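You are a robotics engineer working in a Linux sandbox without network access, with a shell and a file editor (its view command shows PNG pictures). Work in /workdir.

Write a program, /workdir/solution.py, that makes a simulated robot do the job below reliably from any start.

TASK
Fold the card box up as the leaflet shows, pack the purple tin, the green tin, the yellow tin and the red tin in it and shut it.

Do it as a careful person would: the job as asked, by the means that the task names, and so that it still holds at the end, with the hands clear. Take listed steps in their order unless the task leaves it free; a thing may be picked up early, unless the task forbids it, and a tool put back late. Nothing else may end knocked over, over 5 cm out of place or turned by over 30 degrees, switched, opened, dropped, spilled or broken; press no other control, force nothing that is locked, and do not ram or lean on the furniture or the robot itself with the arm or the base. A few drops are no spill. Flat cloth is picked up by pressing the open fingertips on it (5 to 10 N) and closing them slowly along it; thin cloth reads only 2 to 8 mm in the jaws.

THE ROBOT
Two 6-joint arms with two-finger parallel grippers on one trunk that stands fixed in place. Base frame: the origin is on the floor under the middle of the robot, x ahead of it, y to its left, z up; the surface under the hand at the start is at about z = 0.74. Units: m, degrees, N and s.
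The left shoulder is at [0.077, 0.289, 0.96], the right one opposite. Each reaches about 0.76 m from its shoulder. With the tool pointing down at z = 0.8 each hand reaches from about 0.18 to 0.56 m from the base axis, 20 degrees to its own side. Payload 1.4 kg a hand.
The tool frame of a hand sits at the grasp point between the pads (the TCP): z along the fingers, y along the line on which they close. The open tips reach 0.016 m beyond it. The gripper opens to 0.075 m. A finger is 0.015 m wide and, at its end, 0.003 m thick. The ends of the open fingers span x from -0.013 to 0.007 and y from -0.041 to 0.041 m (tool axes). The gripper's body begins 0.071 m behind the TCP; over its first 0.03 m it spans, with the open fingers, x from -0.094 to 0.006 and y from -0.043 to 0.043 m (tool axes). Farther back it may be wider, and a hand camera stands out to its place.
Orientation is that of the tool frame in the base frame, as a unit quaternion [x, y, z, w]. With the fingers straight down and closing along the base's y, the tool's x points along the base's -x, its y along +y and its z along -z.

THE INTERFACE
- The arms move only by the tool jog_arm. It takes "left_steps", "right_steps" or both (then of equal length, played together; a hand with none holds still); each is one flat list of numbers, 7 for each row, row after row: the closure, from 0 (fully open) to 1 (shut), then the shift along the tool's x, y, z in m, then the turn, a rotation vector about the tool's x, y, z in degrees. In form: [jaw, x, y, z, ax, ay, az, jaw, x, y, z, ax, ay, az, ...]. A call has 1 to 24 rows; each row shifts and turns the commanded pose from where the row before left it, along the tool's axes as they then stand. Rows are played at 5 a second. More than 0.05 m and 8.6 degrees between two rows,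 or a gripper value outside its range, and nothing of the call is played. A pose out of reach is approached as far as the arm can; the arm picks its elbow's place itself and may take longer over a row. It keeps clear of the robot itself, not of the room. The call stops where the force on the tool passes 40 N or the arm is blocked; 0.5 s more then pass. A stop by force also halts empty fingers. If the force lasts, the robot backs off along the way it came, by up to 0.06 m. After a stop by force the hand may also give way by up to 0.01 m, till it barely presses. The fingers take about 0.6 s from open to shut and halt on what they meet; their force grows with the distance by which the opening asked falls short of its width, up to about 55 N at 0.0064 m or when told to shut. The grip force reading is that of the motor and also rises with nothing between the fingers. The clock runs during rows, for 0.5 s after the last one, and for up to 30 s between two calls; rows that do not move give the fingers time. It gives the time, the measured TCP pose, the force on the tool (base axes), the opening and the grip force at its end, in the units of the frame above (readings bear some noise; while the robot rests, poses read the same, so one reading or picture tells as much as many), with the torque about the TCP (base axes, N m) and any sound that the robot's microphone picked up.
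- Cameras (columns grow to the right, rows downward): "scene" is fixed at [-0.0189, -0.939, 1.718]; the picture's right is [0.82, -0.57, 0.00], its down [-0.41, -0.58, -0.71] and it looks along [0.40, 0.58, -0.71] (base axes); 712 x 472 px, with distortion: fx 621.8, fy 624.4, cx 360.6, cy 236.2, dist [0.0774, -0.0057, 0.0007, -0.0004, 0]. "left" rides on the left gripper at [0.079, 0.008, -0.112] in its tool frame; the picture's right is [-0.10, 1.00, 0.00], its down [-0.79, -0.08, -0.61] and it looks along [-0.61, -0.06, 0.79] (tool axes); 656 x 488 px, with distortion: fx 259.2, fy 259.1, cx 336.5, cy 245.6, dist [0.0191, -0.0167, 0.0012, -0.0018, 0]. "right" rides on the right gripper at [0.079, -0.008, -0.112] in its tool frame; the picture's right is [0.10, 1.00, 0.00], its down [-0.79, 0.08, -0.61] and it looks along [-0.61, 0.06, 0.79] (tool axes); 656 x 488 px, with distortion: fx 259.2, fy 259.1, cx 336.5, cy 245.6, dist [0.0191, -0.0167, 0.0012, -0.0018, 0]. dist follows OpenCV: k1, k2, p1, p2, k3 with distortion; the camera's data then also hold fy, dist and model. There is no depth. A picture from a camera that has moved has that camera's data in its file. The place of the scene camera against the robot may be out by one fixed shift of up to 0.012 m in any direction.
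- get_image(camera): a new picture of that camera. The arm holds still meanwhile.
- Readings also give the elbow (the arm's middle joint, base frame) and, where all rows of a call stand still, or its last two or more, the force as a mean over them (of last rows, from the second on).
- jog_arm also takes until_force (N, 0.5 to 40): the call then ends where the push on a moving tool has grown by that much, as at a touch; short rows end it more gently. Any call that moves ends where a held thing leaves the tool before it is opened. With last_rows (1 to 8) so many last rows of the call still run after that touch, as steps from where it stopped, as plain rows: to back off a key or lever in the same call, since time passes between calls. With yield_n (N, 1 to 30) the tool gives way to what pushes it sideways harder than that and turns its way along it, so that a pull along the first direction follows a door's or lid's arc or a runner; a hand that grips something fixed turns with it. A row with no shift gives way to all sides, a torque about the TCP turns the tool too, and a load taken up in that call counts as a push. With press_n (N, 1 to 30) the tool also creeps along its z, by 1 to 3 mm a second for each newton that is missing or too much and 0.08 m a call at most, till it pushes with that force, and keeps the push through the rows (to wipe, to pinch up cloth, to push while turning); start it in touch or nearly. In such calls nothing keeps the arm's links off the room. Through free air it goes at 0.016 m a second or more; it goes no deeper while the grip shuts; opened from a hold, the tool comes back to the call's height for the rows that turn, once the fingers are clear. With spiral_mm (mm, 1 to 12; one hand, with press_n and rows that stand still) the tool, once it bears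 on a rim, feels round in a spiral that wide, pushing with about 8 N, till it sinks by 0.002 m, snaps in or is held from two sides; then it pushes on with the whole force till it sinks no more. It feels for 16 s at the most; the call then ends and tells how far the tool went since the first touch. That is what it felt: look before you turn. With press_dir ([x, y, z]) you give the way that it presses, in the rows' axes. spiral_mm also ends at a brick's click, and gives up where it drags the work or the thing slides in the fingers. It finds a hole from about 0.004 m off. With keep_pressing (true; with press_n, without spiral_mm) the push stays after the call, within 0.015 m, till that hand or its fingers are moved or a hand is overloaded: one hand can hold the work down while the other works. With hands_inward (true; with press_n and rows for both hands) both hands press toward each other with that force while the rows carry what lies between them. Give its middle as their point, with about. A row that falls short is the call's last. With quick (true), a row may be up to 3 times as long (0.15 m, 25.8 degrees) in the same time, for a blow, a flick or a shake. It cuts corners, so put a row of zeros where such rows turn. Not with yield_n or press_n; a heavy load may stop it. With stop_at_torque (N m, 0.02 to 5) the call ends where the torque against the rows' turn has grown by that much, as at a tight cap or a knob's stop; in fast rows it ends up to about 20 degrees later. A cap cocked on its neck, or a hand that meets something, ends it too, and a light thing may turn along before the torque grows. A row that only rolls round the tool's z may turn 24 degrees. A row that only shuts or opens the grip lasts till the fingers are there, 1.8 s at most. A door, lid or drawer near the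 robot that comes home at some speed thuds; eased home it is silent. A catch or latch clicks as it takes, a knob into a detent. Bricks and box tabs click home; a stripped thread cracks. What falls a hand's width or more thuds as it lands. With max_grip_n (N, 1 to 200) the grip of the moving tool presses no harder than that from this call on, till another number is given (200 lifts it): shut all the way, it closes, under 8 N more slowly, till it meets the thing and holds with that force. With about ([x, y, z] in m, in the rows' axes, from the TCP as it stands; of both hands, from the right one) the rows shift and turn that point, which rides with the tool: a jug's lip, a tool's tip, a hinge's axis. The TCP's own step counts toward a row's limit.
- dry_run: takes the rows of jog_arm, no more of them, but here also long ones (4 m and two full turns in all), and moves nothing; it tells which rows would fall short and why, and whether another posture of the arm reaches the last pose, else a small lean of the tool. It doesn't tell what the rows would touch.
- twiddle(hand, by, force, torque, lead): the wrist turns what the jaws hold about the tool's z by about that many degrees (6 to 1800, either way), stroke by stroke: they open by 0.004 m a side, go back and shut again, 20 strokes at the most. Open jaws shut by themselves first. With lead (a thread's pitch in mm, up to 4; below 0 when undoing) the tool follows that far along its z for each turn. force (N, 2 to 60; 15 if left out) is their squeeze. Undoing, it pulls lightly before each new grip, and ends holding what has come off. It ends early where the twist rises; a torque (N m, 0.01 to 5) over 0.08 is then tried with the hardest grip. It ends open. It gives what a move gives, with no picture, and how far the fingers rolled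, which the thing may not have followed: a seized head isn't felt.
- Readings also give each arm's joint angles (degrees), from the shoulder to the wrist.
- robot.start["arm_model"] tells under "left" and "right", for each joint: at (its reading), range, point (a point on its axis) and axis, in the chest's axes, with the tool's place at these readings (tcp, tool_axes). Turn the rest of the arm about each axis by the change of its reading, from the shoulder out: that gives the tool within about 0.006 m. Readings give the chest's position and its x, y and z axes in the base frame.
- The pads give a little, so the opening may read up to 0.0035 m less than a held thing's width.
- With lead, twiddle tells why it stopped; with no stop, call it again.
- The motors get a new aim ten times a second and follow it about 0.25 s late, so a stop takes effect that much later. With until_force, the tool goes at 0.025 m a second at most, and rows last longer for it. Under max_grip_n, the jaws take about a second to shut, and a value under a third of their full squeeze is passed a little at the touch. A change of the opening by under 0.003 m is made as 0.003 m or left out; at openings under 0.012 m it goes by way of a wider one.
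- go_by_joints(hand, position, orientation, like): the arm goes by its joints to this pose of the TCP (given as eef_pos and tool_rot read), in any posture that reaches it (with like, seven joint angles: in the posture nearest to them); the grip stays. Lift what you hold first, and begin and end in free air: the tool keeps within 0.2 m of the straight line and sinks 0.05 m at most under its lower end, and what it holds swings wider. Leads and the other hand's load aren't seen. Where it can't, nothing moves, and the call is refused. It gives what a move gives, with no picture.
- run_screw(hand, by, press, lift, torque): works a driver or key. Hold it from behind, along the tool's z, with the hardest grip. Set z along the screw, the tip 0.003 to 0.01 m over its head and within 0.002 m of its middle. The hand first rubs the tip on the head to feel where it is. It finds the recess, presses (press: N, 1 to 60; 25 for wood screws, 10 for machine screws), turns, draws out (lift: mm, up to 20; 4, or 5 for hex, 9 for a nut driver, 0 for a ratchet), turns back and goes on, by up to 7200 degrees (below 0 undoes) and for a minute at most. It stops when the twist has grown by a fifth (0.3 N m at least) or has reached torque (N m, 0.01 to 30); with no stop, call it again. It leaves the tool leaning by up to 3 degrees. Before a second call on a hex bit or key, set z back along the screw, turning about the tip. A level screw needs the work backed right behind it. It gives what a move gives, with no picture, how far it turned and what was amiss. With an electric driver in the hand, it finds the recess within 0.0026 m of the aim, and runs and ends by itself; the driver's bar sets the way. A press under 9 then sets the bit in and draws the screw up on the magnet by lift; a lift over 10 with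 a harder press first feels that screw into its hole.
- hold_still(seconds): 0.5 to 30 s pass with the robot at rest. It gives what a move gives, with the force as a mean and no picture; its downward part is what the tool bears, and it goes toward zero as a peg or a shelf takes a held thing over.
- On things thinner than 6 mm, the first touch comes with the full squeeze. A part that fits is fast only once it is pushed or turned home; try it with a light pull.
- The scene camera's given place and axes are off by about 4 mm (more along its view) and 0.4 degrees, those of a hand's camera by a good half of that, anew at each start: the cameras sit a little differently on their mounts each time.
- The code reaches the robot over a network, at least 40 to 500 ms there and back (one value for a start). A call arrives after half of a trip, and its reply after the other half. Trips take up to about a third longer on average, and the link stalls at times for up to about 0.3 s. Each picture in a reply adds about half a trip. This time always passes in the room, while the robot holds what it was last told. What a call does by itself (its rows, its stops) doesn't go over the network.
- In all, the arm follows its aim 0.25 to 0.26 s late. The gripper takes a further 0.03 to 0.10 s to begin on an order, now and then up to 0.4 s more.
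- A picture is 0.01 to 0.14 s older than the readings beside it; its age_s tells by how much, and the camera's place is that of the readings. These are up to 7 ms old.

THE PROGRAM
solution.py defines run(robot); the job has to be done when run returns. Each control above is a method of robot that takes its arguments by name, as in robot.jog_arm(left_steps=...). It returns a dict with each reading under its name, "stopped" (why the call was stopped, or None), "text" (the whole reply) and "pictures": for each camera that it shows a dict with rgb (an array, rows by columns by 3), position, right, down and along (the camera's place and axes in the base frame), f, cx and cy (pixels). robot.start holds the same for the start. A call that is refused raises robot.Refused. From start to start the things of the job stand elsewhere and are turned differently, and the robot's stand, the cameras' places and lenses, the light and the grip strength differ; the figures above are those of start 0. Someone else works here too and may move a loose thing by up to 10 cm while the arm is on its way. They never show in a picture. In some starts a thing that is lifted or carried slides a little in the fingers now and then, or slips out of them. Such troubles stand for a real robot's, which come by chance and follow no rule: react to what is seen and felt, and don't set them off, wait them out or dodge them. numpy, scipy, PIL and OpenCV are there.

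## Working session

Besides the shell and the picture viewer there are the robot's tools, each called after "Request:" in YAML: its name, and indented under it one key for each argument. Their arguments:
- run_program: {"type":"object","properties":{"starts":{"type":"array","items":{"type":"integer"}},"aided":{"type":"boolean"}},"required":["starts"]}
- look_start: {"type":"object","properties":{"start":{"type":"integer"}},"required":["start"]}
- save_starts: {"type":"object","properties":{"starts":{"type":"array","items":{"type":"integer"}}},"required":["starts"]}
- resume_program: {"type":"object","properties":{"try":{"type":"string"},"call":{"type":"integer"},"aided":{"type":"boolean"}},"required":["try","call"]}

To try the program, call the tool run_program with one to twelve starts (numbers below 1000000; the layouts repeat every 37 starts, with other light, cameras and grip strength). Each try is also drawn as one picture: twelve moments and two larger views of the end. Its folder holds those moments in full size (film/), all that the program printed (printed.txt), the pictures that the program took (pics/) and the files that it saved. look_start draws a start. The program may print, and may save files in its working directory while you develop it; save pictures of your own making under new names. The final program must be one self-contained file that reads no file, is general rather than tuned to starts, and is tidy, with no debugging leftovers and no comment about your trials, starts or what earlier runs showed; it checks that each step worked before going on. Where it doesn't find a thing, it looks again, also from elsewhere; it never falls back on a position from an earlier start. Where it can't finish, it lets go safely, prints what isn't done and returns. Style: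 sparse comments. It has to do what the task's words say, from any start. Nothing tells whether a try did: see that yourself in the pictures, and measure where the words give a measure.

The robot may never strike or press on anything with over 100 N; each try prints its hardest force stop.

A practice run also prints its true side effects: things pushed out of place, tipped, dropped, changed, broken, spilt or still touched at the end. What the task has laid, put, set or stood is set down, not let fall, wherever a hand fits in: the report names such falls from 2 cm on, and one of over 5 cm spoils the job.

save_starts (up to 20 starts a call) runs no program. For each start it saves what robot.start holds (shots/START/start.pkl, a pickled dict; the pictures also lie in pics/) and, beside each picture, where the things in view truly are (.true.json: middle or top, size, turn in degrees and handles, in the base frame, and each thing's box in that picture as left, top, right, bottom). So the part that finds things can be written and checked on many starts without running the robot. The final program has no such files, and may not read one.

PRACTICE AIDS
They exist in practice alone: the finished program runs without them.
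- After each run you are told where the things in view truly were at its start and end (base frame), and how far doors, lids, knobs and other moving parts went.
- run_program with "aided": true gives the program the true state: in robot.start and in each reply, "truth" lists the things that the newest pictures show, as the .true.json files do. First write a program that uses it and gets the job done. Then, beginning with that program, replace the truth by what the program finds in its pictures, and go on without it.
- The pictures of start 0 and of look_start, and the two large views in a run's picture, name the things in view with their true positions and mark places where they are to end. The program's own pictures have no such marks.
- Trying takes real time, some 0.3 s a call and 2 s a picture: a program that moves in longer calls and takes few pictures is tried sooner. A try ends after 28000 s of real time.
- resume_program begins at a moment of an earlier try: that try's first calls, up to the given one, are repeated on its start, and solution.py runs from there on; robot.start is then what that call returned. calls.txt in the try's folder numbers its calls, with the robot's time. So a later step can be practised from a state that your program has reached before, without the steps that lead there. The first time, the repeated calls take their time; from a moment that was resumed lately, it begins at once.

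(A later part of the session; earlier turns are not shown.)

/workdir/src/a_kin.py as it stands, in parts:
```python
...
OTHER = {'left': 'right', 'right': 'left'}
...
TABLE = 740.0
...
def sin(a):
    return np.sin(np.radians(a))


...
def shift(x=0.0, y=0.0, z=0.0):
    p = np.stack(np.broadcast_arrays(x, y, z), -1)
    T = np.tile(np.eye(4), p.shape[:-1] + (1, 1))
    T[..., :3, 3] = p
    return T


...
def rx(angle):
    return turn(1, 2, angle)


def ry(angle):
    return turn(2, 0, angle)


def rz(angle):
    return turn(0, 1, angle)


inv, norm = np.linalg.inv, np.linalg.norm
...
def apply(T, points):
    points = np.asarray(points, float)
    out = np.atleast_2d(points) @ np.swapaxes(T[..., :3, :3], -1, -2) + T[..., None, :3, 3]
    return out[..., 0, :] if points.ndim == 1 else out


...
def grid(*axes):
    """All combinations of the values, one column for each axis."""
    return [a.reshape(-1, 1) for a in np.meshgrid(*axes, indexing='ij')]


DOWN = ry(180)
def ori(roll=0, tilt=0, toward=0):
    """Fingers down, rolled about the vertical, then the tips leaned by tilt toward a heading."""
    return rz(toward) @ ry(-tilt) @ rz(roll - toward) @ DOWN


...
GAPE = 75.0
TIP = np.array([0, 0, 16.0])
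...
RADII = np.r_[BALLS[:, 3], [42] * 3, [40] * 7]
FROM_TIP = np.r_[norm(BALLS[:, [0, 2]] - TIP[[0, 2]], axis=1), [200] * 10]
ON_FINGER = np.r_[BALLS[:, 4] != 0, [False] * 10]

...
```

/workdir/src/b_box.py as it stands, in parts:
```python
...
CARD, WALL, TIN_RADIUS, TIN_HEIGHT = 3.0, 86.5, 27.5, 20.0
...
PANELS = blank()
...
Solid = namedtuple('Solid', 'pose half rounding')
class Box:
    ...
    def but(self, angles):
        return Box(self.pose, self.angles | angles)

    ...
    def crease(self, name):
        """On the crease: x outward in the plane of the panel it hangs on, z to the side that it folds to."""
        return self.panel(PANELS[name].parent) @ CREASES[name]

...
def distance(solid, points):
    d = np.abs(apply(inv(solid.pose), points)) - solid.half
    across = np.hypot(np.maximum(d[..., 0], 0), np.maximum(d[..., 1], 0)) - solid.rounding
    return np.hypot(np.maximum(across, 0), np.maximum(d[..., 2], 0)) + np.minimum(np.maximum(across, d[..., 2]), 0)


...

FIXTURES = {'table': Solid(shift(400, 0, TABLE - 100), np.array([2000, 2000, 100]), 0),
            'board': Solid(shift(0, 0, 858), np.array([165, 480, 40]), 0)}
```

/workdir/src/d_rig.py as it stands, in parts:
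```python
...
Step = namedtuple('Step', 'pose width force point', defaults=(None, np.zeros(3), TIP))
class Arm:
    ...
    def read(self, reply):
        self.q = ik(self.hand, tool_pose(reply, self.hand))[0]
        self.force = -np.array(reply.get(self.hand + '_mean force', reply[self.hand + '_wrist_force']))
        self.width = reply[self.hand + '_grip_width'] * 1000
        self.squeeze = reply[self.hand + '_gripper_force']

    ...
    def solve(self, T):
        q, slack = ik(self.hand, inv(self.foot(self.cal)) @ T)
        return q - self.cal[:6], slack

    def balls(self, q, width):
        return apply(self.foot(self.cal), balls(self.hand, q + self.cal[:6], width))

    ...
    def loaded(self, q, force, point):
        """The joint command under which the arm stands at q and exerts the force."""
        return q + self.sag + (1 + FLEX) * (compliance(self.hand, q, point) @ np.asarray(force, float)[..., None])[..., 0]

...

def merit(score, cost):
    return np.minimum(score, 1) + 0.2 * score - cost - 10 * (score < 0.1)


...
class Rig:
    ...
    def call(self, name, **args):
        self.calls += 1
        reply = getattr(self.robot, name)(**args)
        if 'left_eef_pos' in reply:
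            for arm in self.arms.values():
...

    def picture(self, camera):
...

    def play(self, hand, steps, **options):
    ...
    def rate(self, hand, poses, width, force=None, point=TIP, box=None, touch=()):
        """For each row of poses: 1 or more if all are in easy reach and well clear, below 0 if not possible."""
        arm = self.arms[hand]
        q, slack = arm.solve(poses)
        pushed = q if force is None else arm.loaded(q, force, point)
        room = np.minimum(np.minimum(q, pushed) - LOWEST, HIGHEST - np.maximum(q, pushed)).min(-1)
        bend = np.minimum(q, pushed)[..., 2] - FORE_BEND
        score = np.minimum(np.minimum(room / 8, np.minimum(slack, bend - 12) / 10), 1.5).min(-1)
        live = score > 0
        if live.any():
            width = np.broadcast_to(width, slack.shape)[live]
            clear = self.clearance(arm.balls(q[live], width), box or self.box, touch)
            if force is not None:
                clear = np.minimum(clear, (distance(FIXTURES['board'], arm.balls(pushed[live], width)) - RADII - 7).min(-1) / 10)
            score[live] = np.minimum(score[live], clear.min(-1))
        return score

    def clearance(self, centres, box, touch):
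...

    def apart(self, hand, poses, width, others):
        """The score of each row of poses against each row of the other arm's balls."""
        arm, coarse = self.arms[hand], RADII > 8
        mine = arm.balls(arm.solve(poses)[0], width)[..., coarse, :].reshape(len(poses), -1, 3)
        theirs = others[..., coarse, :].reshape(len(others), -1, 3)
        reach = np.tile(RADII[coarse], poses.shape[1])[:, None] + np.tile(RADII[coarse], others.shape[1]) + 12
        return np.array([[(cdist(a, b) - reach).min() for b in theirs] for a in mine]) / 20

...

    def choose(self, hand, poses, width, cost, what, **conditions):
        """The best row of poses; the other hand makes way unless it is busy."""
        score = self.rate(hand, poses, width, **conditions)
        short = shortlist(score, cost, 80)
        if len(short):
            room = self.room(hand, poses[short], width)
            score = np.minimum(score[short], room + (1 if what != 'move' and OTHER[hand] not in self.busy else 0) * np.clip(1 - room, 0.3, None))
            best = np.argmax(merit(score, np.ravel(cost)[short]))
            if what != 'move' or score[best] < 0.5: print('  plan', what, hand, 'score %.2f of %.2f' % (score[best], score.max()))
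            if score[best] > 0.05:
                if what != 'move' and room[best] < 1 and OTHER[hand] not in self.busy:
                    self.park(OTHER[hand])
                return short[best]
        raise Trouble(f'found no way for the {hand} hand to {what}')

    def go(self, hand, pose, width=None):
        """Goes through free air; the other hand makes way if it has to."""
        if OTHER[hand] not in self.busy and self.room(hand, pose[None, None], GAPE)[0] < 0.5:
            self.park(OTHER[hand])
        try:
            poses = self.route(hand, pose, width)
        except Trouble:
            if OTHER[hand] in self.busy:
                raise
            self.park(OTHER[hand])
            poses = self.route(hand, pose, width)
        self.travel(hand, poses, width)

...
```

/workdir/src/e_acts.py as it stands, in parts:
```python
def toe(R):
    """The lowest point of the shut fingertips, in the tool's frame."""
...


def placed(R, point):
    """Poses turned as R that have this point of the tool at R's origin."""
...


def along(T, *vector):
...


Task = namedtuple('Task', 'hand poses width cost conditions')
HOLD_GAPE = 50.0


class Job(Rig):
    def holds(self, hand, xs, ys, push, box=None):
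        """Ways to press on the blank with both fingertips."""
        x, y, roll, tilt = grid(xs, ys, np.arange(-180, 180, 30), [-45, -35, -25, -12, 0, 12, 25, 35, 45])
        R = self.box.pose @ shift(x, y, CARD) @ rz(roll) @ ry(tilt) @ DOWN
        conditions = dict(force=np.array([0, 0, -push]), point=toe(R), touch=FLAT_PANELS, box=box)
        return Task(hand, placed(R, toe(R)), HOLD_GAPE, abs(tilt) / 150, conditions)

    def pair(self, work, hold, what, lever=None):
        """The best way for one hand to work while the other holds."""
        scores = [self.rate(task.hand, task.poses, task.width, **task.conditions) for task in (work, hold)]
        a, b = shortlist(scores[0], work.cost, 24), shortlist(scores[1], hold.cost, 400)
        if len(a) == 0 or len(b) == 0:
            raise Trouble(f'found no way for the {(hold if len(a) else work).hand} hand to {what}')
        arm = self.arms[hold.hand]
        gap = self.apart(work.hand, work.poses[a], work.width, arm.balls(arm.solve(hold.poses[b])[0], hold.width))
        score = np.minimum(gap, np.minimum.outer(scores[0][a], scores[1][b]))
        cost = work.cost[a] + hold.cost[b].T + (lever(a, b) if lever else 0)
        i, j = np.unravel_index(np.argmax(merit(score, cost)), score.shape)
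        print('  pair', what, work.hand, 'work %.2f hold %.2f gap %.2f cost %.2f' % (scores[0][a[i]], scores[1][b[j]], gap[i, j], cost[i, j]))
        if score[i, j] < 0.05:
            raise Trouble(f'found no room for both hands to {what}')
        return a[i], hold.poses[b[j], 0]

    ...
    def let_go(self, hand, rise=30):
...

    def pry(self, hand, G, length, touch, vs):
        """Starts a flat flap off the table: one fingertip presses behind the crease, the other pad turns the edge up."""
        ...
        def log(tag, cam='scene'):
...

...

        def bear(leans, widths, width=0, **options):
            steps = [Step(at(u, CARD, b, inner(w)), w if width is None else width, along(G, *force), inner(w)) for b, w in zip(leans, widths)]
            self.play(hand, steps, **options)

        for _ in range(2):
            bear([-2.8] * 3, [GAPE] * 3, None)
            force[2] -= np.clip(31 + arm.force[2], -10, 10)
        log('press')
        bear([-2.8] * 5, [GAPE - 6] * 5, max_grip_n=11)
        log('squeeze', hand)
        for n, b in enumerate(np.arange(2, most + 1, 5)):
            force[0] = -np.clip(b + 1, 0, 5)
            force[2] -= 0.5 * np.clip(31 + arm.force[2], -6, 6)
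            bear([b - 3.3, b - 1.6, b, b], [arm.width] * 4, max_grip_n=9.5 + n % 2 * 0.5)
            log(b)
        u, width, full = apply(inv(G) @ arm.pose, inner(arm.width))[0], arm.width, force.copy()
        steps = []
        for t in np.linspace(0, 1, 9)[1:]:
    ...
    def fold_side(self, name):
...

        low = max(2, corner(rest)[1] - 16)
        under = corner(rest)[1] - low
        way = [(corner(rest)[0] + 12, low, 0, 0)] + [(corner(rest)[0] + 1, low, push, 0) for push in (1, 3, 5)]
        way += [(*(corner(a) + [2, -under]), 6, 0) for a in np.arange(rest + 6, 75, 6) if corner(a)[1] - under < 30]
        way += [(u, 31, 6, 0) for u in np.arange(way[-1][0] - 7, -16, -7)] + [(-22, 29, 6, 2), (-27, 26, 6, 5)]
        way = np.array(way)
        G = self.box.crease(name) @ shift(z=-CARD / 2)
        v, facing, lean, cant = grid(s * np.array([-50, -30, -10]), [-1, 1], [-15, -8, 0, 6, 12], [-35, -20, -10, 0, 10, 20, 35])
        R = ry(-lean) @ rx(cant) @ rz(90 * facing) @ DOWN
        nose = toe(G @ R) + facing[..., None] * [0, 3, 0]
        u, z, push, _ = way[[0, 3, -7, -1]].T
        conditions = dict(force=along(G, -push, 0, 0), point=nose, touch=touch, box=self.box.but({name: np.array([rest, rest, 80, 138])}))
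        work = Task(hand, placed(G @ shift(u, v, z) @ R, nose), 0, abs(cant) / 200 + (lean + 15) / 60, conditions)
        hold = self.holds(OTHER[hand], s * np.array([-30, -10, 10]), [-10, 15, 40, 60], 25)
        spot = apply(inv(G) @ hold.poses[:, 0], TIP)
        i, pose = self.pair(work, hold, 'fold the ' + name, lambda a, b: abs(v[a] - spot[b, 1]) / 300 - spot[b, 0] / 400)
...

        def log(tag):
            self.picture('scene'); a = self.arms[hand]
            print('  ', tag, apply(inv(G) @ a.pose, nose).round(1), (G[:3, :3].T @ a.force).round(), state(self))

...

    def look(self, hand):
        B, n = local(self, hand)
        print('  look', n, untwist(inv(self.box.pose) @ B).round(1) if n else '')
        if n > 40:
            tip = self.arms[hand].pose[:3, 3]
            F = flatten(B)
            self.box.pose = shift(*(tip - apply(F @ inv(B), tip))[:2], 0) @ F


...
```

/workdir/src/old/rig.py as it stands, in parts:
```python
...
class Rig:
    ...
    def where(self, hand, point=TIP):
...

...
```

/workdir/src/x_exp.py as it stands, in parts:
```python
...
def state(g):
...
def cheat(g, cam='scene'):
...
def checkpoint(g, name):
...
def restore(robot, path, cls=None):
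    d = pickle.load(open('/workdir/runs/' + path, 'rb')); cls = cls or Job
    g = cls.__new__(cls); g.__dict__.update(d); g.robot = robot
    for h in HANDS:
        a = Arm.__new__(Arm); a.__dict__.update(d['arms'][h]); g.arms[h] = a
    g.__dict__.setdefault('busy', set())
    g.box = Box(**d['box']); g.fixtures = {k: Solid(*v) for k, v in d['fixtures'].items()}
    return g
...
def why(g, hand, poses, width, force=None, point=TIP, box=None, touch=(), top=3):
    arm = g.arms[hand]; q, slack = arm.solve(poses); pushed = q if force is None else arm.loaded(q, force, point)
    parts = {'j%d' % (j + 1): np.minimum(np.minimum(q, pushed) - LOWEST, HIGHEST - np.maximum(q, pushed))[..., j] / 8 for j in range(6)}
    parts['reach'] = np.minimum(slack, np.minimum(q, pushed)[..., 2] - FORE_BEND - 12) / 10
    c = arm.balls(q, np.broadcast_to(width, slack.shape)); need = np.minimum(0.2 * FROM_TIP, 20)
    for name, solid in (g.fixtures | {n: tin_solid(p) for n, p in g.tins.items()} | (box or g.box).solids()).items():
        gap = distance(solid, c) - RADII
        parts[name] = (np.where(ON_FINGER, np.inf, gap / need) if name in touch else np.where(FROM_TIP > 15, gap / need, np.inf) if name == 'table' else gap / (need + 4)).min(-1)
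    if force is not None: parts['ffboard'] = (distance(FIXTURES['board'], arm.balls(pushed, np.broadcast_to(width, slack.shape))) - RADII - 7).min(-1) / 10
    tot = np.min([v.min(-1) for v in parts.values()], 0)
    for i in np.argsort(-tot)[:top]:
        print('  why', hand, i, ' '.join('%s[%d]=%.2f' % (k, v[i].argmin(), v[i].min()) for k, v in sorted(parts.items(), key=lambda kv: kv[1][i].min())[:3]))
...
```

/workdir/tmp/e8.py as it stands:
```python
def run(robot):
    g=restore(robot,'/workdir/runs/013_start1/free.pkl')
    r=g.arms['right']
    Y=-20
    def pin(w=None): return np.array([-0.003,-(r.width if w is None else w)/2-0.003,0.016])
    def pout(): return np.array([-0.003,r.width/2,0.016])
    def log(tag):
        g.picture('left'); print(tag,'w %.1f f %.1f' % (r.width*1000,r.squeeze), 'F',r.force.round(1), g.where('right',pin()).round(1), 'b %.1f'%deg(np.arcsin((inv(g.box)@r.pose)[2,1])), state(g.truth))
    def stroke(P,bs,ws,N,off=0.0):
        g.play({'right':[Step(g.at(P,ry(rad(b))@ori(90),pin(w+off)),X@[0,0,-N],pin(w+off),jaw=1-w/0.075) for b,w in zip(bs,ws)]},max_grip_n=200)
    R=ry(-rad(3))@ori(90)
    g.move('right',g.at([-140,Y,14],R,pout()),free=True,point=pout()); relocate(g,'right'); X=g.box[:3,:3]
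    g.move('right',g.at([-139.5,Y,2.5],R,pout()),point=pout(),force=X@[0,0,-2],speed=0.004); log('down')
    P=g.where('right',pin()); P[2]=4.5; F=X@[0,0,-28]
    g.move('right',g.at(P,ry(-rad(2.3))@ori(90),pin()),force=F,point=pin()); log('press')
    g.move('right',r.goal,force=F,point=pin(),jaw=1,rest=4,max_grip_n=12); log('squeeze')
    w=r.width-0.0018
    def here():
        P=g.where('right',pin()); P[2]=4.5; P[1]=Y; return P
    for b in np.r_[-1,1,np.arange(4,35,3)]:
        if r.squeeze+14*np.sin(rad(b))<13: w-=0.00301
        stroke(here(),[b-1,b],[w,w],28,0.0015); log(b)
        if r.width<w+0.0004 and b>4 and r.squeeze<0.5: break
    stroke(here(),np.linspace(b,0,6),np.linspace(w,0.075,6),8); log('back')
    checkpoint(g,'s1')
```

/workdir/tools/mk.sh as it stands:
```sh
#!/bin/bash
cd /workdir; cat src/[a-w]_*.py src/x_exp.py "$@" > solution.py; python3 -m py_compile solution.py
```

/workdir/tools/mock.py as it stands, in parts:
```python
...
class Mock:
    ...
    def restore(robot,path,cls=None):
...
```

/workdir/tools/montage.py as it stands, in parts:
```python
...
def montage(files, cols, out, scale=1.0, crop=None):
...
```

Request:
resume_program:
  try: "027_start1"
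  call: 29
  aided: true

```text
start 1: the program crashed; ended at 98 s after 30 calls; force stops 0; side effects: none; picture: runs/036_start1/film.png
truly, at the start (base frame, m): card box middle [0.372, -0.068, 0.741], turned 170.0 degrees; purple tin middle [0.247, 0.244, 0.75], turned 68.0 degrees; card box inside top [0.372, -0.07, 0.743], turned 170.0 degrees; green tin middle [0.344, 0.269, 0.75], turned -8.0 degrees; yellow tin middle [0.422, 0.243, 0.75], turned -84.0 degrees; red tin middle [0.509, 0.229, 0.75], turned -97.0 degrees; card box right side middle [0.262, -0.049, 0.741], turned to 0.0 degrees (shut 90.0, open 0.0); card box right front ear middle [0.281, 0.061, 0.741], turned to -0.0 degrees (shut 90.0, open 0.0); card box front wall middle [0.392, 0.042, 0.741], turned to -0.0 degrees (shut 90.0, open 0.0); card box wall top middle [0.396, 0.071, 0.741], turned to -0.0 degrees (shut 90.0, open 0.0); card box right back ear middle [0.243, -0.16, 0.741], turned to 0.0 degrees (shut 90.0, open 0.0); card box inner wall middle [0.401, 0.099, 0.741], turned to -0.0 degrees (shut 90.0, open 0.0); card box back wall middle [0.353, -0.179, 0.741], turned to -0.0 degrees (shut 90.0, open 0.0); card box left side middle [0.483, -0.087, 0.741], turned to 0.0 degrees (shut 90.0, open 0.0); card box left front ear middle [0.502, 0.023, 0.741], turned to -0.0 degrees (shut 90.0, open 0.0); card box right lid wing middle [0.234, -0.27, 0.741], turned to 0.0 degrees (shut 90.0, open 0.0)
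truly, at the end (base frame, m): card box middle [0.371, -0.068, 0.742], turned 170.0 degrees; purple tin middle [0.247, 0.244, 0.75], turned 68.0 degrees; card box inside top [0.37, -0.07, 0.743], turned 170.0 degrees; green tin middle [0.344, 0.269, 0.75], turned -8.0 degrees; yellow tin middle [0.422, 0.243, 0.75], turned -84.0 degrees; red tin middle [0.509, 0.229, 0.75], turned -97.0 degrees; card box right side middle [0.261, -0.05, 0.75], turned to 18.6 degrees (shut 90.0, open 0.0); card box right back ear middle [0.243, -0.16, 0.75], turned to 0.0 degrees (shut 90.0, open 0.0); card box right front ear middle [0.28, 0.061, 0.75], turned to 0.0 degrees (shut 90.0, open 0.0); card box back wall middle [0.352, -0.179, 0.741], turned to -0.0 degrees (shut 90.0, open 0.0); card box front wall middle [0.389, 0.043, 0.742], turned to 0.0 degrees (shut 90.0, open 0.0); card box right lid wing middle [0.233, -0.271, 0.742], turned to 0.0 degrees (shut 90.0, open 0.0); card box wall top middle [0.394, 0.071, 0.742], turned to -0.0 degrees (shut 90.0, open 0.0); card box inner wall middle [0.399, 0.099, 0.742], turned to -0.0 degrees (shut 90.0, open 0.0); card box lid middle [0.334, -0.284, 0.741], turned to 0.0 degrees (shut 90.0, open 0.0); card box left side middle [0.481, -0.087, 0.742], turned to 0.0 degrees (shut 90.0, open 0.0)
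truly, parts that move: card box right side turns from 90 (shut) to 0 (open) degrees: 0 at the start, 0 to 43.8 on the way, 18.6 at the end; card box right front ear turns from 90 (shut) to 0 (open) degrees: -0 at the start, -0 to -0 on the way, 0 at the end; card box front wall turns from 90 (shut) to 0 (open) degrees: -0 at the start, -0 to -0 on the way, 0 at the end; card box wall top turns from 90 (shut) to 0 (open) degrees: -0 at the start, -0 to -0 on the way, -0 at the end; card box right back ear turns from 90 (shut) to 0 (open) degrees: 0 at the start, 0 to 0 on the way, 0 at the end; card box inner wall turns from 90 (shut) to 0 (open) degrees: -0 at the start, -0 to -0 on the way, -0 at the end; card box back wall turns from 90 (shut) to 0 (open) degrees: -0 at the start, -0 to -0 on the way, -0 at the end; card box left side turns from 90 (shut) to 0 (open) degrees: 0 at the start, 0 to 0 on the way, 0 at the end
  plan start a fold right score 1.27 of 1.50
  v -30 facing -1 cant 0 most 32
  look 101 [-0.7 -0.7 -0.3  0.8  0.5  0.2]
  land right -0.5 F -1.2 -> -8.1 rise 2.4 [-0.7 -0.7]
   press w 75.1 f 0 [-15.7 -28.   -0. ] [  1.   1. -28.] b -2.1 box d(0 1 0.0) t0 
   squeeze w 65.1 f 8 [-14.8 -27.6  -0.4] [  2.   2. -32.] b -2.5 box d(-1 1 0.1) t0 
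   2 w 64.8 f 12 [-14.2 -25.   -1.2] [ -4.   2. -32.] b 2.9 box d(-1 1 0.1) t0 ns=6
   7 w 64.4 f 10 [-12.8 -23.8  -0.1] [ -6.   2. -32.] b 7.8 box d(-1 1 0.0) t0 ns=12
   12 w 64.0 f 8 [-13.6 -23.9   0.3] [ -6.   1. -31.] b 12.3 box d(-1 1 0.0) t0 ns=18
   17 w 63.3 f 11 [-13.5 -24.7   2.2] [ -6.   1. -30.] b 17.5 box d(-1 1 0.0) t0 ns=25
   22 w 62.5 f 6 [-12.3 -23.6   2.7] [ -5.   1. -33.] b 23.1 box d(-1 1 0.0) t0 ns=31
   27 w 61.4 f 8 [-11.1 -22.9   4. ] [ -6.   0. -33.] b 28.0 box d(-1 1 0.0) t0 ns=37
   32 w 60.3 f 8 [-10.7 -23.4   6.2] [ -5.   2. -33.] b 33.3 box d(-1 1 0.0) t0 ns=44
   back w 74.7 f 0 [-10.5 -28.6  28.3] [-0. -1.  2.] b 7.9 box d(-1 1 0.0) t0 ns=19
  pair fold the near side right work 0.62 hold 1.50 gap 0.52 cost 1.15
  v [10] facing [-1] lean [12] cant [-35]
STOP right right hand out of reach, approached as far as the arm can: row 12 (row 12: the arm would meet the robot's body; short by 0.004 m and 0.0 degrees)
Traceback (most recent call last):
  File "solution.py", line 876, in run
    cheat(g); g.fold_side(name)
              ~~~~~~~~~~~^^^^^^
  File "solution.py", line 772, in fold_side
    self.go(hand, at(way[0, 0], low + 30).pose, 0)
    ~~~~~~~^^^^^^^^^^^^^^^^^^^^^^^^^^^^^^^^^^^^^^^
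  File "solution.py", line 550, in go
    self.travel(hand, poses, width)
    ~~~~~~~~~~~^^^^^^^^^^^^^^^^^^^^
  File "solution.py", line 558, in travel
    raise Trouble(f'the {hand} arm was stopped on its way')
<run_path>.Trouble: the right arm was stopped on its way
```

```bash
cd /workdir
python3 - <<'E'
s=open('src/d_rig.py').read()
s=s.replace('''            clear = self.clearance(arm.balls(q[live], width), box or self.box, touch)
            if force is not None:
                clear = np.minimum(clear, (distance(FIXTURES['board'], arm.balls(pushed[live], width)) - RADII - 7).min(-1) / 10)
            score[live] = np.minimum(score[live], clear.min(-1))
''','''            clear = self.clearance(arm.balls(q[live], width), box or self.box, touch)
            trunk = (distance(BOARD, balls(hand, pushed[live], width)) - RADII - 7).min(-1) / 12
            score[live] = np.minimum(score[live], np.minimum(clear, trunk).min(-1))
''')
a=s.index('    def apart(self'); b=s.index('    def choose(self')
s=s[:a]+'''    def bulk(self, hand, poses, width, force=None, point=TIP, **_):
        """For each row of poses, the arm's larger balls where they truly are and where the robot is told to put them."""
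        arm = self.arms[hand]
        q = arm.solve(poses)[0]
        told = balls(hand, q if force is None else arm.loaded(q, force, point), width)
        return np.stack([arm.balls(q, width), told], 1)[..., BULKY, :].reshape(len(poses), 2, -1, 3)

    def room(self, hand, bulk):
        other = self.arms[OTHER[hand]]
        return apart(bulk, self.bulk(other.hand, other.pose[None, None], other.width))[:, 0]

'''+s[b:]
s=s.replace("room = self.room(hand, poses[short], width)","room = self.room(hand, self.bulk(hand, poses[short], **rows_of(dict(conditions, width=width), short, len(poses))))")
s=s.replace("self.room(hand, pose[None, None], GAPE)[0]","self.room(hand, self.bulk(hand, pose[None, None], GAPE))[0]")
s=s.replace('''def merit(''','''def apart(ours, theirs):
    radii = [np.resize(RADII[BULKY], bulk.shape[2]) for bulk in (ours, theirs)]
    reach = radii[0][:, None] + radii[1] + 6
    return np.array([[min((cdist(a[k], b[k]) - reach).min() for k in (0, 1)) for b in theirs] for a in ours]) / 20


def rows_of(conditions, rows, count):
    return {key: value[rows] if np.ndim(value) > 1 and len(value) == count else value for key, value in conditions.items()}


def merit(''')
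open('src/d_rig.py','w').write(s)
s=open('src/a_kin.py').read()
s=s.replace("ON_FINGER =","BULKY = RADII > 8\nON_FINGER =")
open('src/a_kin.py','w').write(s)
s=open('src/b_box.py').read()
s=s[:s.index('FIXTURES = ')]+'''BOARD = Solid(shift(0, 0, 858), np.array([165, 480, 40]), 0)
FIXTURES = {'table': Solid(shift(400, 0, TABLE - 100), np.array([2000, 2000, 100]), 0), 'board': BOARD._replace(half=BOARD.half - [20, 0, 0])}
'''
open('src/b_box.py','w').write(s)
s=open('src/x_exp.py').read()
s=s.replace("    if force is not None: parts['ffboard'] = (distance(FIXTURES['board'], arm.balls(pushed, np.broadcast_to(width, slack.shape))) - RADII - 7).min(-1) / 10","    parts['trunk'] = (distance(BOARD, balls(hand, pushed, np.broadcast_to(width, slack.shape))) - RADII - 7).min(-1) / 12")
s=s.replace("g.fixtures = {k: Solid(*v) for k, v in d['fixtures'].items()}","g.fixtures = {k: Solid(*v) for k, v in d['fixtures'].items()} | FIXTURES")
open('src/x_exp.py','w').write(s)
s=open('src/e_acts.py').read()
s=s.replace("Task = namedtuple('Task', 'hand poses width cost conditions')","Task = namedtuple('Task', 'hand poses cost conditions')")
s=s.replace("conditions = dict(force=np.array([0, 0, -push])","conditions = dict(width=HOLD_GAPE, force=np.array([0, 0, -push])").replace("placed(R, toe(R)), HOLD_GAPE, abs","placed(R, toe(R)), abs")
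s=s.replace("self.rate(task.hand, task.poses, task.width, **task.conditions)","self.rate(task.hand, task.poses, **task.conditions)")
s=s.replace('''        arm = self.arms[hold.hand]
        gap = self.apart(work.hand, work.poses[a], work.width, arm.balls(arm.solve(hold.poses[b])[0], hold.width))
''','''        gap = apart(*(self.bulk(task.hand, task.poses[rows], **rows_of(task.conditions, rows, len(task.poses))) for task, rows in ((work, a), (hold, b))))
''')
a=s.index("        v, facing, lean, cant = grid(s *"); b=s.index("        def log(tag):\n            self.picture('scene'); a")
s=s[:a]+'''        v, facing, lean, cant, wide = grid(s * np.array([-50, -30, -10]), [-1, 1], [-15, -8, -3, 3, 10], [-35, -20, -10, 0, 10, 20, 35], [0, 1])
        R = ry(-lean) @ rx(cant) @ rz(90 * facing) @ DOWN
        u, z, push, _ = way[[0, 3, -7, -1]].T
        gape = wide * np.interp(u, (-30, 0, 35), (20, 35, GAPE))
        nose = toe(G @ R) + (facing * np.where(wide, -gape / 2, 3))[..., None] * [0, 1, 0]
        conditions = dict(width=gape, force=along(G, -push, 0, 0), point=nose, touch=touch, box=self.box.but({name: np.array([rest, rest, 80, 138])}))
        cost = abs(cant) / 200 + (lean + 15) / 60 - 0.15 * wide + 9 * wide * (low - GAPE * sin(lean) < 6)
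        work = Task(hand, placed(G @ shift(u, v, z) @ R, nose), cost, conditions)
        hold = self.holds(OTHER[hand], s * np.array([-30, -10, 10]), [-10, 15, 40, 60], 25)
        spot = apply(inv(G) @ hold.poses[:, 0], TIP)
        i, pose = self.pair(work, hold, 'fold the ' + name, lambda a, b: abs(v[a] - spot[b, 1]) / 300 - spot[b, 0] / 400)
        print('  v', v[i], 'facing', facing[i], 'lean', lean[i], 'cant', cant[i], 'wide', wide[i])
        R, nose, v, facing, wide = R[i, 0], nose[i, 0], v[i, 0], facing[i, 0], wide[i, 0]

        def at(u, z, push=0, down=0):
            gape = wide * np.interp(u, (-30, 0, 35), (20, 35, GAPE))
            point = np.array([nose[0], facing * (-gape / 2 if wide else 3), nose[2]])
            return Step(placed(G @ shift(u, v, z) @ R, point), gape, along(G, -push, 0, -down), point)

'''+s[b:]
s=s.replace("self.go(hand, at(way[0, 0], low + 30).pose, 0)","self.go(hand, at(way[0, 0], low + 30).pose, wide * GAPE)").replace("apply(inv(G) @ a.pose, nose).round(1)","apply(inv(G) @ a.pose, nose * [1, a.width / 75 if wide else 1, 1]).round(1)")
s=s.replace("            log(b)\n","        log(b)\n").replace("        log('press')\n","").replace("log('squeeze', hand)","log('squeeze')")
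s=s.replace('''    def look(self, hand):''','''    def fold_ear(self, name):
        side, front = PANELS[name].parent, 'front' in name
        E = self.box.crease(name)
        up = np.sign(E[2, 1])
        rest = self.box.angles[name]
        angles = np.r_[rest - 22, np.arange(rest - 5, 165, 10), 172]
        P = E @ ry(-angles)
        roll, tilt, toward = grid(np.arange(-180, 180, 20), [0, 15, 30, 42], np.arange(-90, 91, 45))
        R = ori(roll, tilt, toward)
        poses = placed(shift(*apply(P, [38, up * 3, 0]).T) @ R, TIP)
        skin = apply(inv(P) @ poses, SKIN)
        depth = np.where((skin[..., 0] < 60) & (up * skin[..., 1] < 24), skin[..., 2], -99).max(-1) + CARD / 2
        poses = shift(*np.moveaxis(along(P, 0, 0, -depth), -1, 0)) @ poses
        force = along(P, 0, 0, np.where(angles > rest, 1.5, 0))
        key = np.linspace(0, len(angles) - 1, 6).astype(int)
        conditions = dict(width=0, force=force[key], touch=(name, side), box=self.box.but({name: np.maximum(angles[key], rest)}))
        cost = tilt / 100 + depth[:, -3:].mean(-1, keepdims=True) / 60 + depth.max(-1, keepdims=True) / 100 + 9 * ((tilt == 0) & (toward != 0))
        hand = 'left' if front else 'right'
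        hold = self.holds(OTHER[hand], [-30, 0, 30], [-30, -65, -112] if front else [20, 50], 14)
        i, pose = self.pair(Task(hand, poses[:, key], cost, conditions), hold, 'fold the ' + name)
        print('  roll', roll[i], 'tilt', tilt[i], 'toward', toward[i], depth[i].round())
        poses = poses[i]
        self.go(hand, shift(z=40) @ poses[0], 0)
        self.hold(OTHER[hand], pose, 14)
        self.play(hand, [Step(shift(z=20) @ poses[0]), Step(poses[0])] + [Step(T, 0, F) for T, F in zip(poses, force)] + [Step(poses[-1], 0, force[-1])] * 3)
        self.picture('scene'); print('  over', state(self))
        self.call('hold_still', seconds=2)
        back = [T for T, a in zip(poses, angles) if a > 70][::-2]
        self.play(hand, [Step(T) for T in back + [shift(z=20) @ back[-1], shift(z=45) @ back[-1]]])
        self.box.angles[name] = 90
        self.let_go(OTHER[hand])
        self.picture('scene'); print('  done', state(self))

    def look(self, hand):''')
s=s.replace("HOLD_GAPE = 50.0","HOLD_GAPE = 50.0\nSKIN = np.array([(x, y * (3 + 0.22 * d), 16 - d) for d in range(0, 41, 4) for x in (7, -8 - 0.9 * d) for y in (-1, 1)])")
open('src/e_acts.py','w').write(s)
E
cat > tmp/r.py <<'E'
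def run(robot):
    g=restore(robot,'027_start1/cal.pkl')
    for name in ('near side','far side'):
        cheat(g); g.fold_side(name)
    cheat(g); checkpoint(g,'sides')
    for name in ('near front ear','far front ear'):
        g.fold_ear(name); cheat(g)
    checkpoint(g,'ears')
E
tools/mk.sh tmp/r.py;  time python3 tools/mock.py 1 2>&1 | grep -v '^   ' | tail -30
```

```text
  plan start a fold right score 1.30 of 1.50
  v -30 facing -1 cant 0 most 32
  look 0 
  pair fold the near side right work 1.07 hold 1.50 gap 0.99 cost 0.67
  v [10] facing [-1] lean [-8] cant [-35] wide [1]
  hold left [ 16.  66. -29.] tilt 0 [ 0.  0. -0.]
  plan start a fold right score 1.00 of 1.00
  v 0 facing 1 cant 0 most 32
  look 0 
  pair fold the far side right work 1.50 hold 1.50 gap 1.71 cost 0.75
  v [-50] facing [1] lean [-8] cant [35] wide [1]
  hold left [-19.  89. -26.] tilt 0 [ 0.  0. -0.]
checkpoint sides call 88
  pair fold the near front ear left work 1.50 hold 1.50 gap 2.17 cost 0.49
  roll [-80] tilt [15] toward [-90] [15. 17. 20. 22. 23. 23. 23. 23. 21. 21. 20. 19. 18. 16. 14. 11.  8.  5.
  6.]
  hold right [ -27. -118.   -8.] tilt 0 [0. 0. 0.]
  over box d(-0 -0 0.2) t0 
  done box d(-0 -0 0.2) t0 
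  pair fold the far front ear left work 1.50 hold 1.50 gap 2.54 cost 0.52
  roll [-100] tilt [15] toward [-90] [19. 16. 15. 17. 19. 21. 22. 23. 22. 22. 20. 18. 16. 16. 15. 13. 11.  9.
  5.]
  hold right [ -40. -131.   -9.] tilt 0 [0. 0. 0.]
  over box d(-0 -0 0.2) t0 
  done box d(-0 -0 0.2) t0 
checkpoint ears call 112
rows 412
real	0m8.119s
user	0m7.956s
sys	0m0.256s
```

Request:
resume_program:
  try: "027_start1"
  call: 29
  aided: true

```text
start 1: the program ran to its end; ended at 257 s after 114 calls; force stops 0; side effects: none; picture: runs/037_start1/film.png
truly, at the start (base frame, m): card box middle [0.372, -0.068, 0.741], turned 170.0 degrees; purple tin middle [0.247, 0.244, 0.75], turned 68.0 degrees; card box inside top [0.372, -0.07, 0.743], turned 170.0 degrees; green tin middle [0.344, 0.269, 0.75], turned -8.0 degrees; yellow tin middle [0.422, 0.243, 0.75], turned -84.0 degrees; red tin middle [0.509, 0.229, 0.75], turned -97.0 degrees; card box right side middle [0.262, -0.049, 0.741], turned to 0.0 degrees (shut 90.0, open 0.0); card box right front ear middle [0.281, 0.061, 0.741], turned to -0.0 degrees (shut 90.0, open 0.0); card box front wall middle [0.392, 0.042, 0.741], turned to -0.0 degrees (shut 90.0, open 0.0); card box wall top middle [0.396, 0.071, 0.741], turned to -0.0 degrees (shut 90.0, open 0.0); card box right back ear middle [0.243, -0.16, 0.741], turned to 0.0 degrees (shut 90.0, open 0.0); card box inner wall middle [0.401, 0.099, 0.741], turned to -0.0 degrees (shut 90.0, open 0.0); card box back wall middle [0.353, -0.179, 0.741], turned to -0.0 degrees (shut 90.0, open 0.0); card box left side middle [0.483, -0.087, 0.741], turned to 0.0 degrees (shut 90.0, open 0.0); card box left front ear middle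 [0.502, 0.023, 0.741], turned to -0.0 degrees (shut 90.0, open 0.0); card box right lid wing middle [0.234, -0.27, 0.741], turned to 0.0 degrees (shut 90.0, open 0.0)
truly, at the end (base frame, m): card box middle [0.354, -0.062, 0.742], turned 169.0 degrees; purple tin middle [0.247, 0.244, 0.75], turned 68.0 degrees; card box inside top [0.353, -0.064, 0.743], turned 169.0 degrees; green tin middle [0.344, 0.269, 0.75], turned -8.0 degrees; yellow tin middle [0.422, 0.243, 0.75], turned -84.0 degrees; red tin middle [0.509, 0.229, 0.75], turned -97.0 degrees; card box back wall middle [0.333, -0.173, 0.741], turned to 0.0 degrees (shut 90.0, open 0.0); card box left front ear middle [0.463, 0.032, 0.767], turned to 1.3 degrees (shut 90.0, open 0.0); card box right back ear middle [0.242, -0.155, 0.766], turned to -6.0 degrees (shut 90.0, open 0.0); card box left back ear middle [0.424, -0.189, 0.766], turned to -1.2 degrees (shut 90.0, open 0.0); card box lid middle [0.314, -0.278, 0.741], turned to 0.0 degrees (shut 90.0, open 0.0); card box front wall middle [0.374, 0.048, 0.742], turned to -0.0 degrees (shut 90.0, open 0.0); card box left side middle [0.443, -0.079, 0.767], turned to 78.9 degrees (shut 90.0, open 0.0); card box wall top middle [0.379, 0.076, 0.742], turned to 0.9 degrees (shut 90.0, open 0.0); card box right side middle [0.266, -0.046, 0.767], turned to 83.3 degrees (shut 90.0, open 0.0); card box inner wall middle [0.385, 0.104, 0.743], turned to 1.2 degrees (shut 90.0, open 0.0)
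truly, parts that move: card box right side turns from 90 (shut) to 0 (open) degrees: 0 at the start, 0 to 142.6 on the way, 83.3 at the end; card box right front ear turns from 90 (shut) to 0 (open) degrees: -0 at the start, -18.1 to 1.2 on the way, 1.2 at the end; card box front wall turns from 90 (shut) to 0 (open) degrees: -0 at the start, -0 to 0.1 on the way, -0 at the end; card box wall top turns from 90 (shut) to 0 (open) degrees: -0 at the start, -0 to 0.9 on the way, 0.9 at the end; card box right back ear turns from 90 (shut) to 0 (open) degrees: 0 at the start, -18 to 0 on the way, -6 at the end; card box inner wall turns from 90 (shut) to 0 (open) degrees: -0 at the start, -0 to 1.3 on the way, 1.2 at the end; card box back wall turns from 90 (shut) to 0 (open) degrees: -0 at the start, -0 to -0 on the way, 0 at the end; card box left side turns from 90 (shut) to 0 (open) degrees: 0 at the start, 0 to 134.9 on the way, 78.9 at the end
0.2] [  1.   3. -30.] b -2.4 box d(-1 1 0.2) t0 
   32 w 61.1 f 6 [-10.8 -22.8   6. ] [ -5.   0. -33.] b 33.5 box d(-1 1 0.1) t0 ns=45
   back w 75.1 f 0 [-11.8 -30.2  28.7] [ 1. -0.  2.] b 8.0 box d(-1 1 0.2) t0 ns=18
  pair fold the near side right work 1.07 hold 1.50 gap 1.02 cost 0.67
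  v [10] facing [-1] lean [-8] cant [-35] wide [1]
  land left -0.5 F -0.7 -> -7.0 rise 3.0 [ 3.6 -0.3]
  hold left [33. 60.  5.] tilt 0 [ -0.   3. -26.]
   over [-33.3   7.9  28.7] [ -7.  -3. -12.] box d(0 0 0.1) t0 ns=142 nfe=-17 nbe=-17
   done [22.9  8.8 69.9] [1. 0. 2.] box d(0 0 0.1) t0 ns=84 nfe=-6 nbe=-6
  plan start a fold right score 1.00 of 1.00
  v 0 facing 1 cant 0 most 32
  look 71 [-0.8  1.3 -2.  -0.1  0.2  0.4]
  land right -2.5 F -0.5 -> -4.5 rise 1.3 [ 0.2 -0. ]
   squeeze w 65.9 f 7 [-17.8  -3.8   2.4] [ -0.  -2. -31.] b -3.1 box d(3 -1 -0.5) t0 ns=83 nfe~-6 nbe~-6
   32 w 61.1 f 8 [-14.1   4.    1.1] [ -9.  -2. -30.] b 32.8 box d(2 -1 -0.7) t0 ns=83 nfe=-6 nbe~-6 fs=44
   back w 74.7 f 0 [-12.1   0.5  27.3] [ 0. -1.  2.] b 8.2 box d(3 -1 -0.6) t0 ns=83 nfe=-6 nbe~-6 fs=19
  pair fold the far side right work 1.49 hold 1.50 gap 1.72 cost 0.75
  v [-50] facing [1] lean [-8] cant [35] wide [1]
  land left -2.5 F -1.2 -> -9.7 rise 1.3 [-1.4 -0.7]
  hold left [-14.  59.   4.] tilt 0 [ -3.   1. -25.]
   over [-32.6 -52.6  23.1] [-7.  0. -3.] box d(-10 0 -4.0) t0 ns=83 nfe=-6 nbe=-6 fs=135 ffe=-1 fbe=-1
   done [ 26.1 -48.8  70.2] [-1. -1.  2.] box d(-10 0 -4.2) t0 ns=83 nfe=-6 nbe=-6 fs=79 ffe=-1 fbe=-1
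checkpoint sides call 107
  pair fold the near front ear left work 1.50 hold 1.50 gap 1.84 cost 0.50
  roll [-80] tilt [15] toward [-90] [14. 15. 18. 20. 21. 22. 22. 22. 21. 20. 18. 17. 17. 15. 14. 12.  9.  7.
  7.  9.]
  land right -2.5 F -0.8 -> -8.7 rise 0.6 [-0.4  0.7]
  hold right [ -30. -112.    4.] tilt 0 [ -0.  -1. -13.]
  over box d(3 -2 -1.1) t0 ns=104 top=1 nbe=-6 inner=1 fs~79 ffe~-1 fbe=-1
  done box d(5 -2 -1.7) t0 ns=84 nfe=1 top=1 nbe=-6 inner=1 fs~79 ffe~-1 fbe=-1
  pair fold the far front ear left work 1.50 hold 1.50 gap 2.30 cost 0.52
  roll [-100] tilt [15] toward [-90] [19. 17. 15. 15. 18. 20. 21. 22. 22. 22. 21. 19. 17. 16. 15. 14. 13. 11.
  9.  7.]
  land right -2.5 F -0.6 -> -11.4 rise 0.3 [-0.2 -0.5]
  hold right [ -31. -113.    4.] tilt 0 [ -3.  -1. -13.]
  over box d(-6 0 1.8) t0 ns=83 nfe~1 top=1 nbe=-6 inner~1 fs=85 ffe=1 fbe=-1
  done box d(-14 3 5.2) t0 ns=83 nfe~1 top=1 nbe=-6 inner=1 fs=79 ffe=1 fbe=-1
checkpoint ears call 143
```

```bash
cd /workdir; ls runs/037_start1/pics/*.png | tail -8; tail -42 runs/037_start1/calls.txt | cut -c1-150 | head -24; python3 - <<'E'
import sys,glob; sys.path.insert(0,'tools')
from montage import montage
f=sorted(glob.glob('runs/037_start1/pics/*scene.png'))
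montage(f[-6:-5]+f[-3:-2],2,'tmp/m.png',2.2,(290,120,560,360))
E
```

```text
runs/037_start1/pics/130_scene.png
runs/037_start1/pics/131_scene.png
runs/037_start1/pics/145_scene.png
runs/037_start1/pics/150_scene.png
runs/037_start1/pics/151_scene.png
runs/037_start1/pics/164_scene.png
runs/037_start1/pics/169_scene.png
runs/037_start1/pics/170_scene.png
102 186.1 s hold_still
103 187.8 s jog_arm
104 188.8 s jog_arm
105 189.9 s jog_arm
106 190.2 s get_image
107 190.5 s get_image
108 197.2 s jog_arm
109 201.8 s jog_arm
110 203.3 s jog_arm
111 204.7 s jog_arm
112 206.0 s jog_arm
113 207.4 s jog_arm
114 208.7 s jog_arm
115 210.1 s jog_arm
116 211.4 s jog_arm
117 217.0 s jog_arm
118 217.9 s jog_arm
119 218.1 s get_image
120 221.0 s hold_still
121 223.2 s jog_arm
122 224.1 s jog_arm
123 225.2 s jog_arm
124 225.5 s get_image
125 225.8 s get_image
```

View /workdir/tmp/m.png

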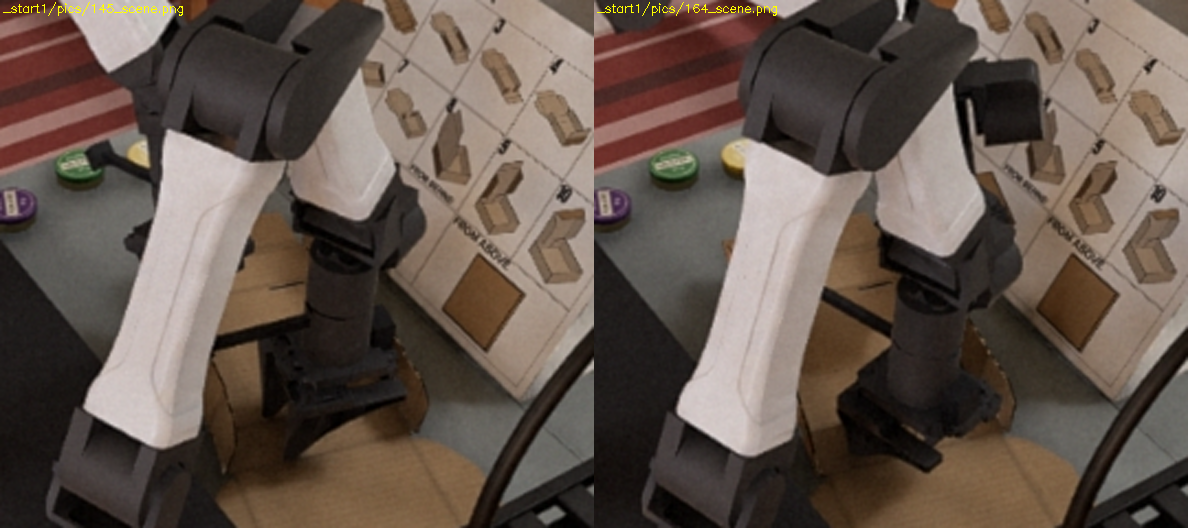

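```bash
cd /workdir
python3 - <<'E'
s=open('src/e_acts.py').read()
a=s.index("        roll, tilt, toward = grid(np.arange(-180, 180, 20)"); b=s.index("        hand = 'left' if front")
s=s[:a]+'''        roll, spin, tilt, toward = grid(np.arange(-180, 180, 20), [0, 0.4, 0.8], [0, 15, 30, 42], np.arange(-90, 91, 45))
        R = ori(roll - up * spin * (angles - 80), tilt, toward)
        poses = placed(shift(*apply(P, [0, up * 0, 0]).T) @ R, TIP)
        skin = apply(inv(P) @ poses, SKIN)
        lead = np.where(up * skin[..., 1] < 19, skin[..., 2], -99)
        weight = np.exp((lead - lead.max(-1, keepdims=True)) / 2)
        contact = (skin * weight[..., None]).sum(-2) / weight.sum(-1)[..., None]
        depth = lead.max(-1) + CARD / 2
        poses = shift(*np.moveaxis(along(P, 46 - contact[..., 0], 0, -depth), -1, 0)) @ poses
        force = along(P, 0, 0, np.where(angles > rest, 2, 0))
        key = np.linspace(0, len(angles) - 1, 6).astype(int)
        conditions = dict(width=0, force=force[key], touch=(name, side), box=self.box.but({name: np.maximum(angles[key], rest)}))
        cost = tilt / 100 + depth.mean(-1, keepdims=True) / 20 + abs(contact[..., 0]).max(-1, keepdims=True) / 40 + 9 * ((tilt == 0) & (toward != 0))
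'''+s[b:]
s=s.replace("print('  roll', roll[i], 'tilt'","print('  roll', roll[i], 'spin', spin[i], contact[i, :, 0].round(), 'tilt'")
s=s.replace('''        self.play(hand, [Step(shift(z=20) @ poses[0]), Step(poses[0])] + [Step(T, 0, F) for T, F in zip(poses, force)] + [Step(poses[-1], 0, force[-1])] * 3)
''','''        self.play(hand, [Step(shift(z=20) @ poses[0]), Step(poses[0])])
        for k in range(0, len(poses), 3):
            self.play(hand, [Step(T, 0, F) for T, F in zip(poses[k:k + 3], force[k:k + 3])])
            self.picture(hand); j = min(k + 2, len(poses) - 1); print('  ', angles[j].round(), (P[j, :3, :3].T @ self.arms[hand].force).round(), (P[j, :3, :3].T @ (self.arms[hand].pose - poses[j])[:3, 3]).round(), state(self))
''')
open('src/e_acts.py','w').write(s)
E
cat > tmp/r.py <<'E'
def run(robot):
    g=restore(robot,'037_start1/sides.pkl')
    for name in ('near front ear','far front ear'):
        g.fold_ear(name); cheat(g)
    checkpoint(g,'ears')
E
tools/mk.sh tmp/r.py;  time python3 tools/mock.py 1 2>&1 | grep -v '^   ' | tail -30
```

```text
  pair fold the near front ear left work 1.50 hold 1.50 gap 2.51 cost 1.13
  roll [-100] spin [0.4] [ 3. -2. -1.  1.  2.  1.  1.  1.  1.  1.  0. -1. -1. -2. -2. -2. -3. -2.
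 -1.  1.] tilt [42] toward [-90] [17. 17. 16. 16. 15. 12. 11. 10. 10.  9.  8.  8.  9. 10. 11. 11. 14. 15.
 16. 17.]
  hold right [-24. -72.  -9.] tilt 0 [0. 0. 0.]
  over box d(9 0 4.3) t0 fbe~-1
  done box d(9 0 4.3) t0 fbe~-1
  pair fold the far front ear left work 1.28 hold 1.50 gap 2.95 cost 1.04
  roll [-40] spin [0.4] [ 2.  5.  7.  8.  9. 10.  8.  4. -3. -7. -9. -9. -9. -8. -8. -7. -6. -7.
 -7. -8.] tilt [15] toward [-90] [18. 17. 16. 14. 13. 11. 10.  8.  8.  9. 10. 11. 11. 12. 13. 14. 15. 16.
 16. 17.]
  hold right [ -38. -132.   -8.] tilt 0 [0. 0. 0.]
  over box d(9 0 4.3) t0 fbe~-1
  done box d(9 0 4.3) t0 fbe~-1
checkpoint ears call 159
rows 144
real	0m4.854s
user	0m4.706s
sys	0m0.223s
```

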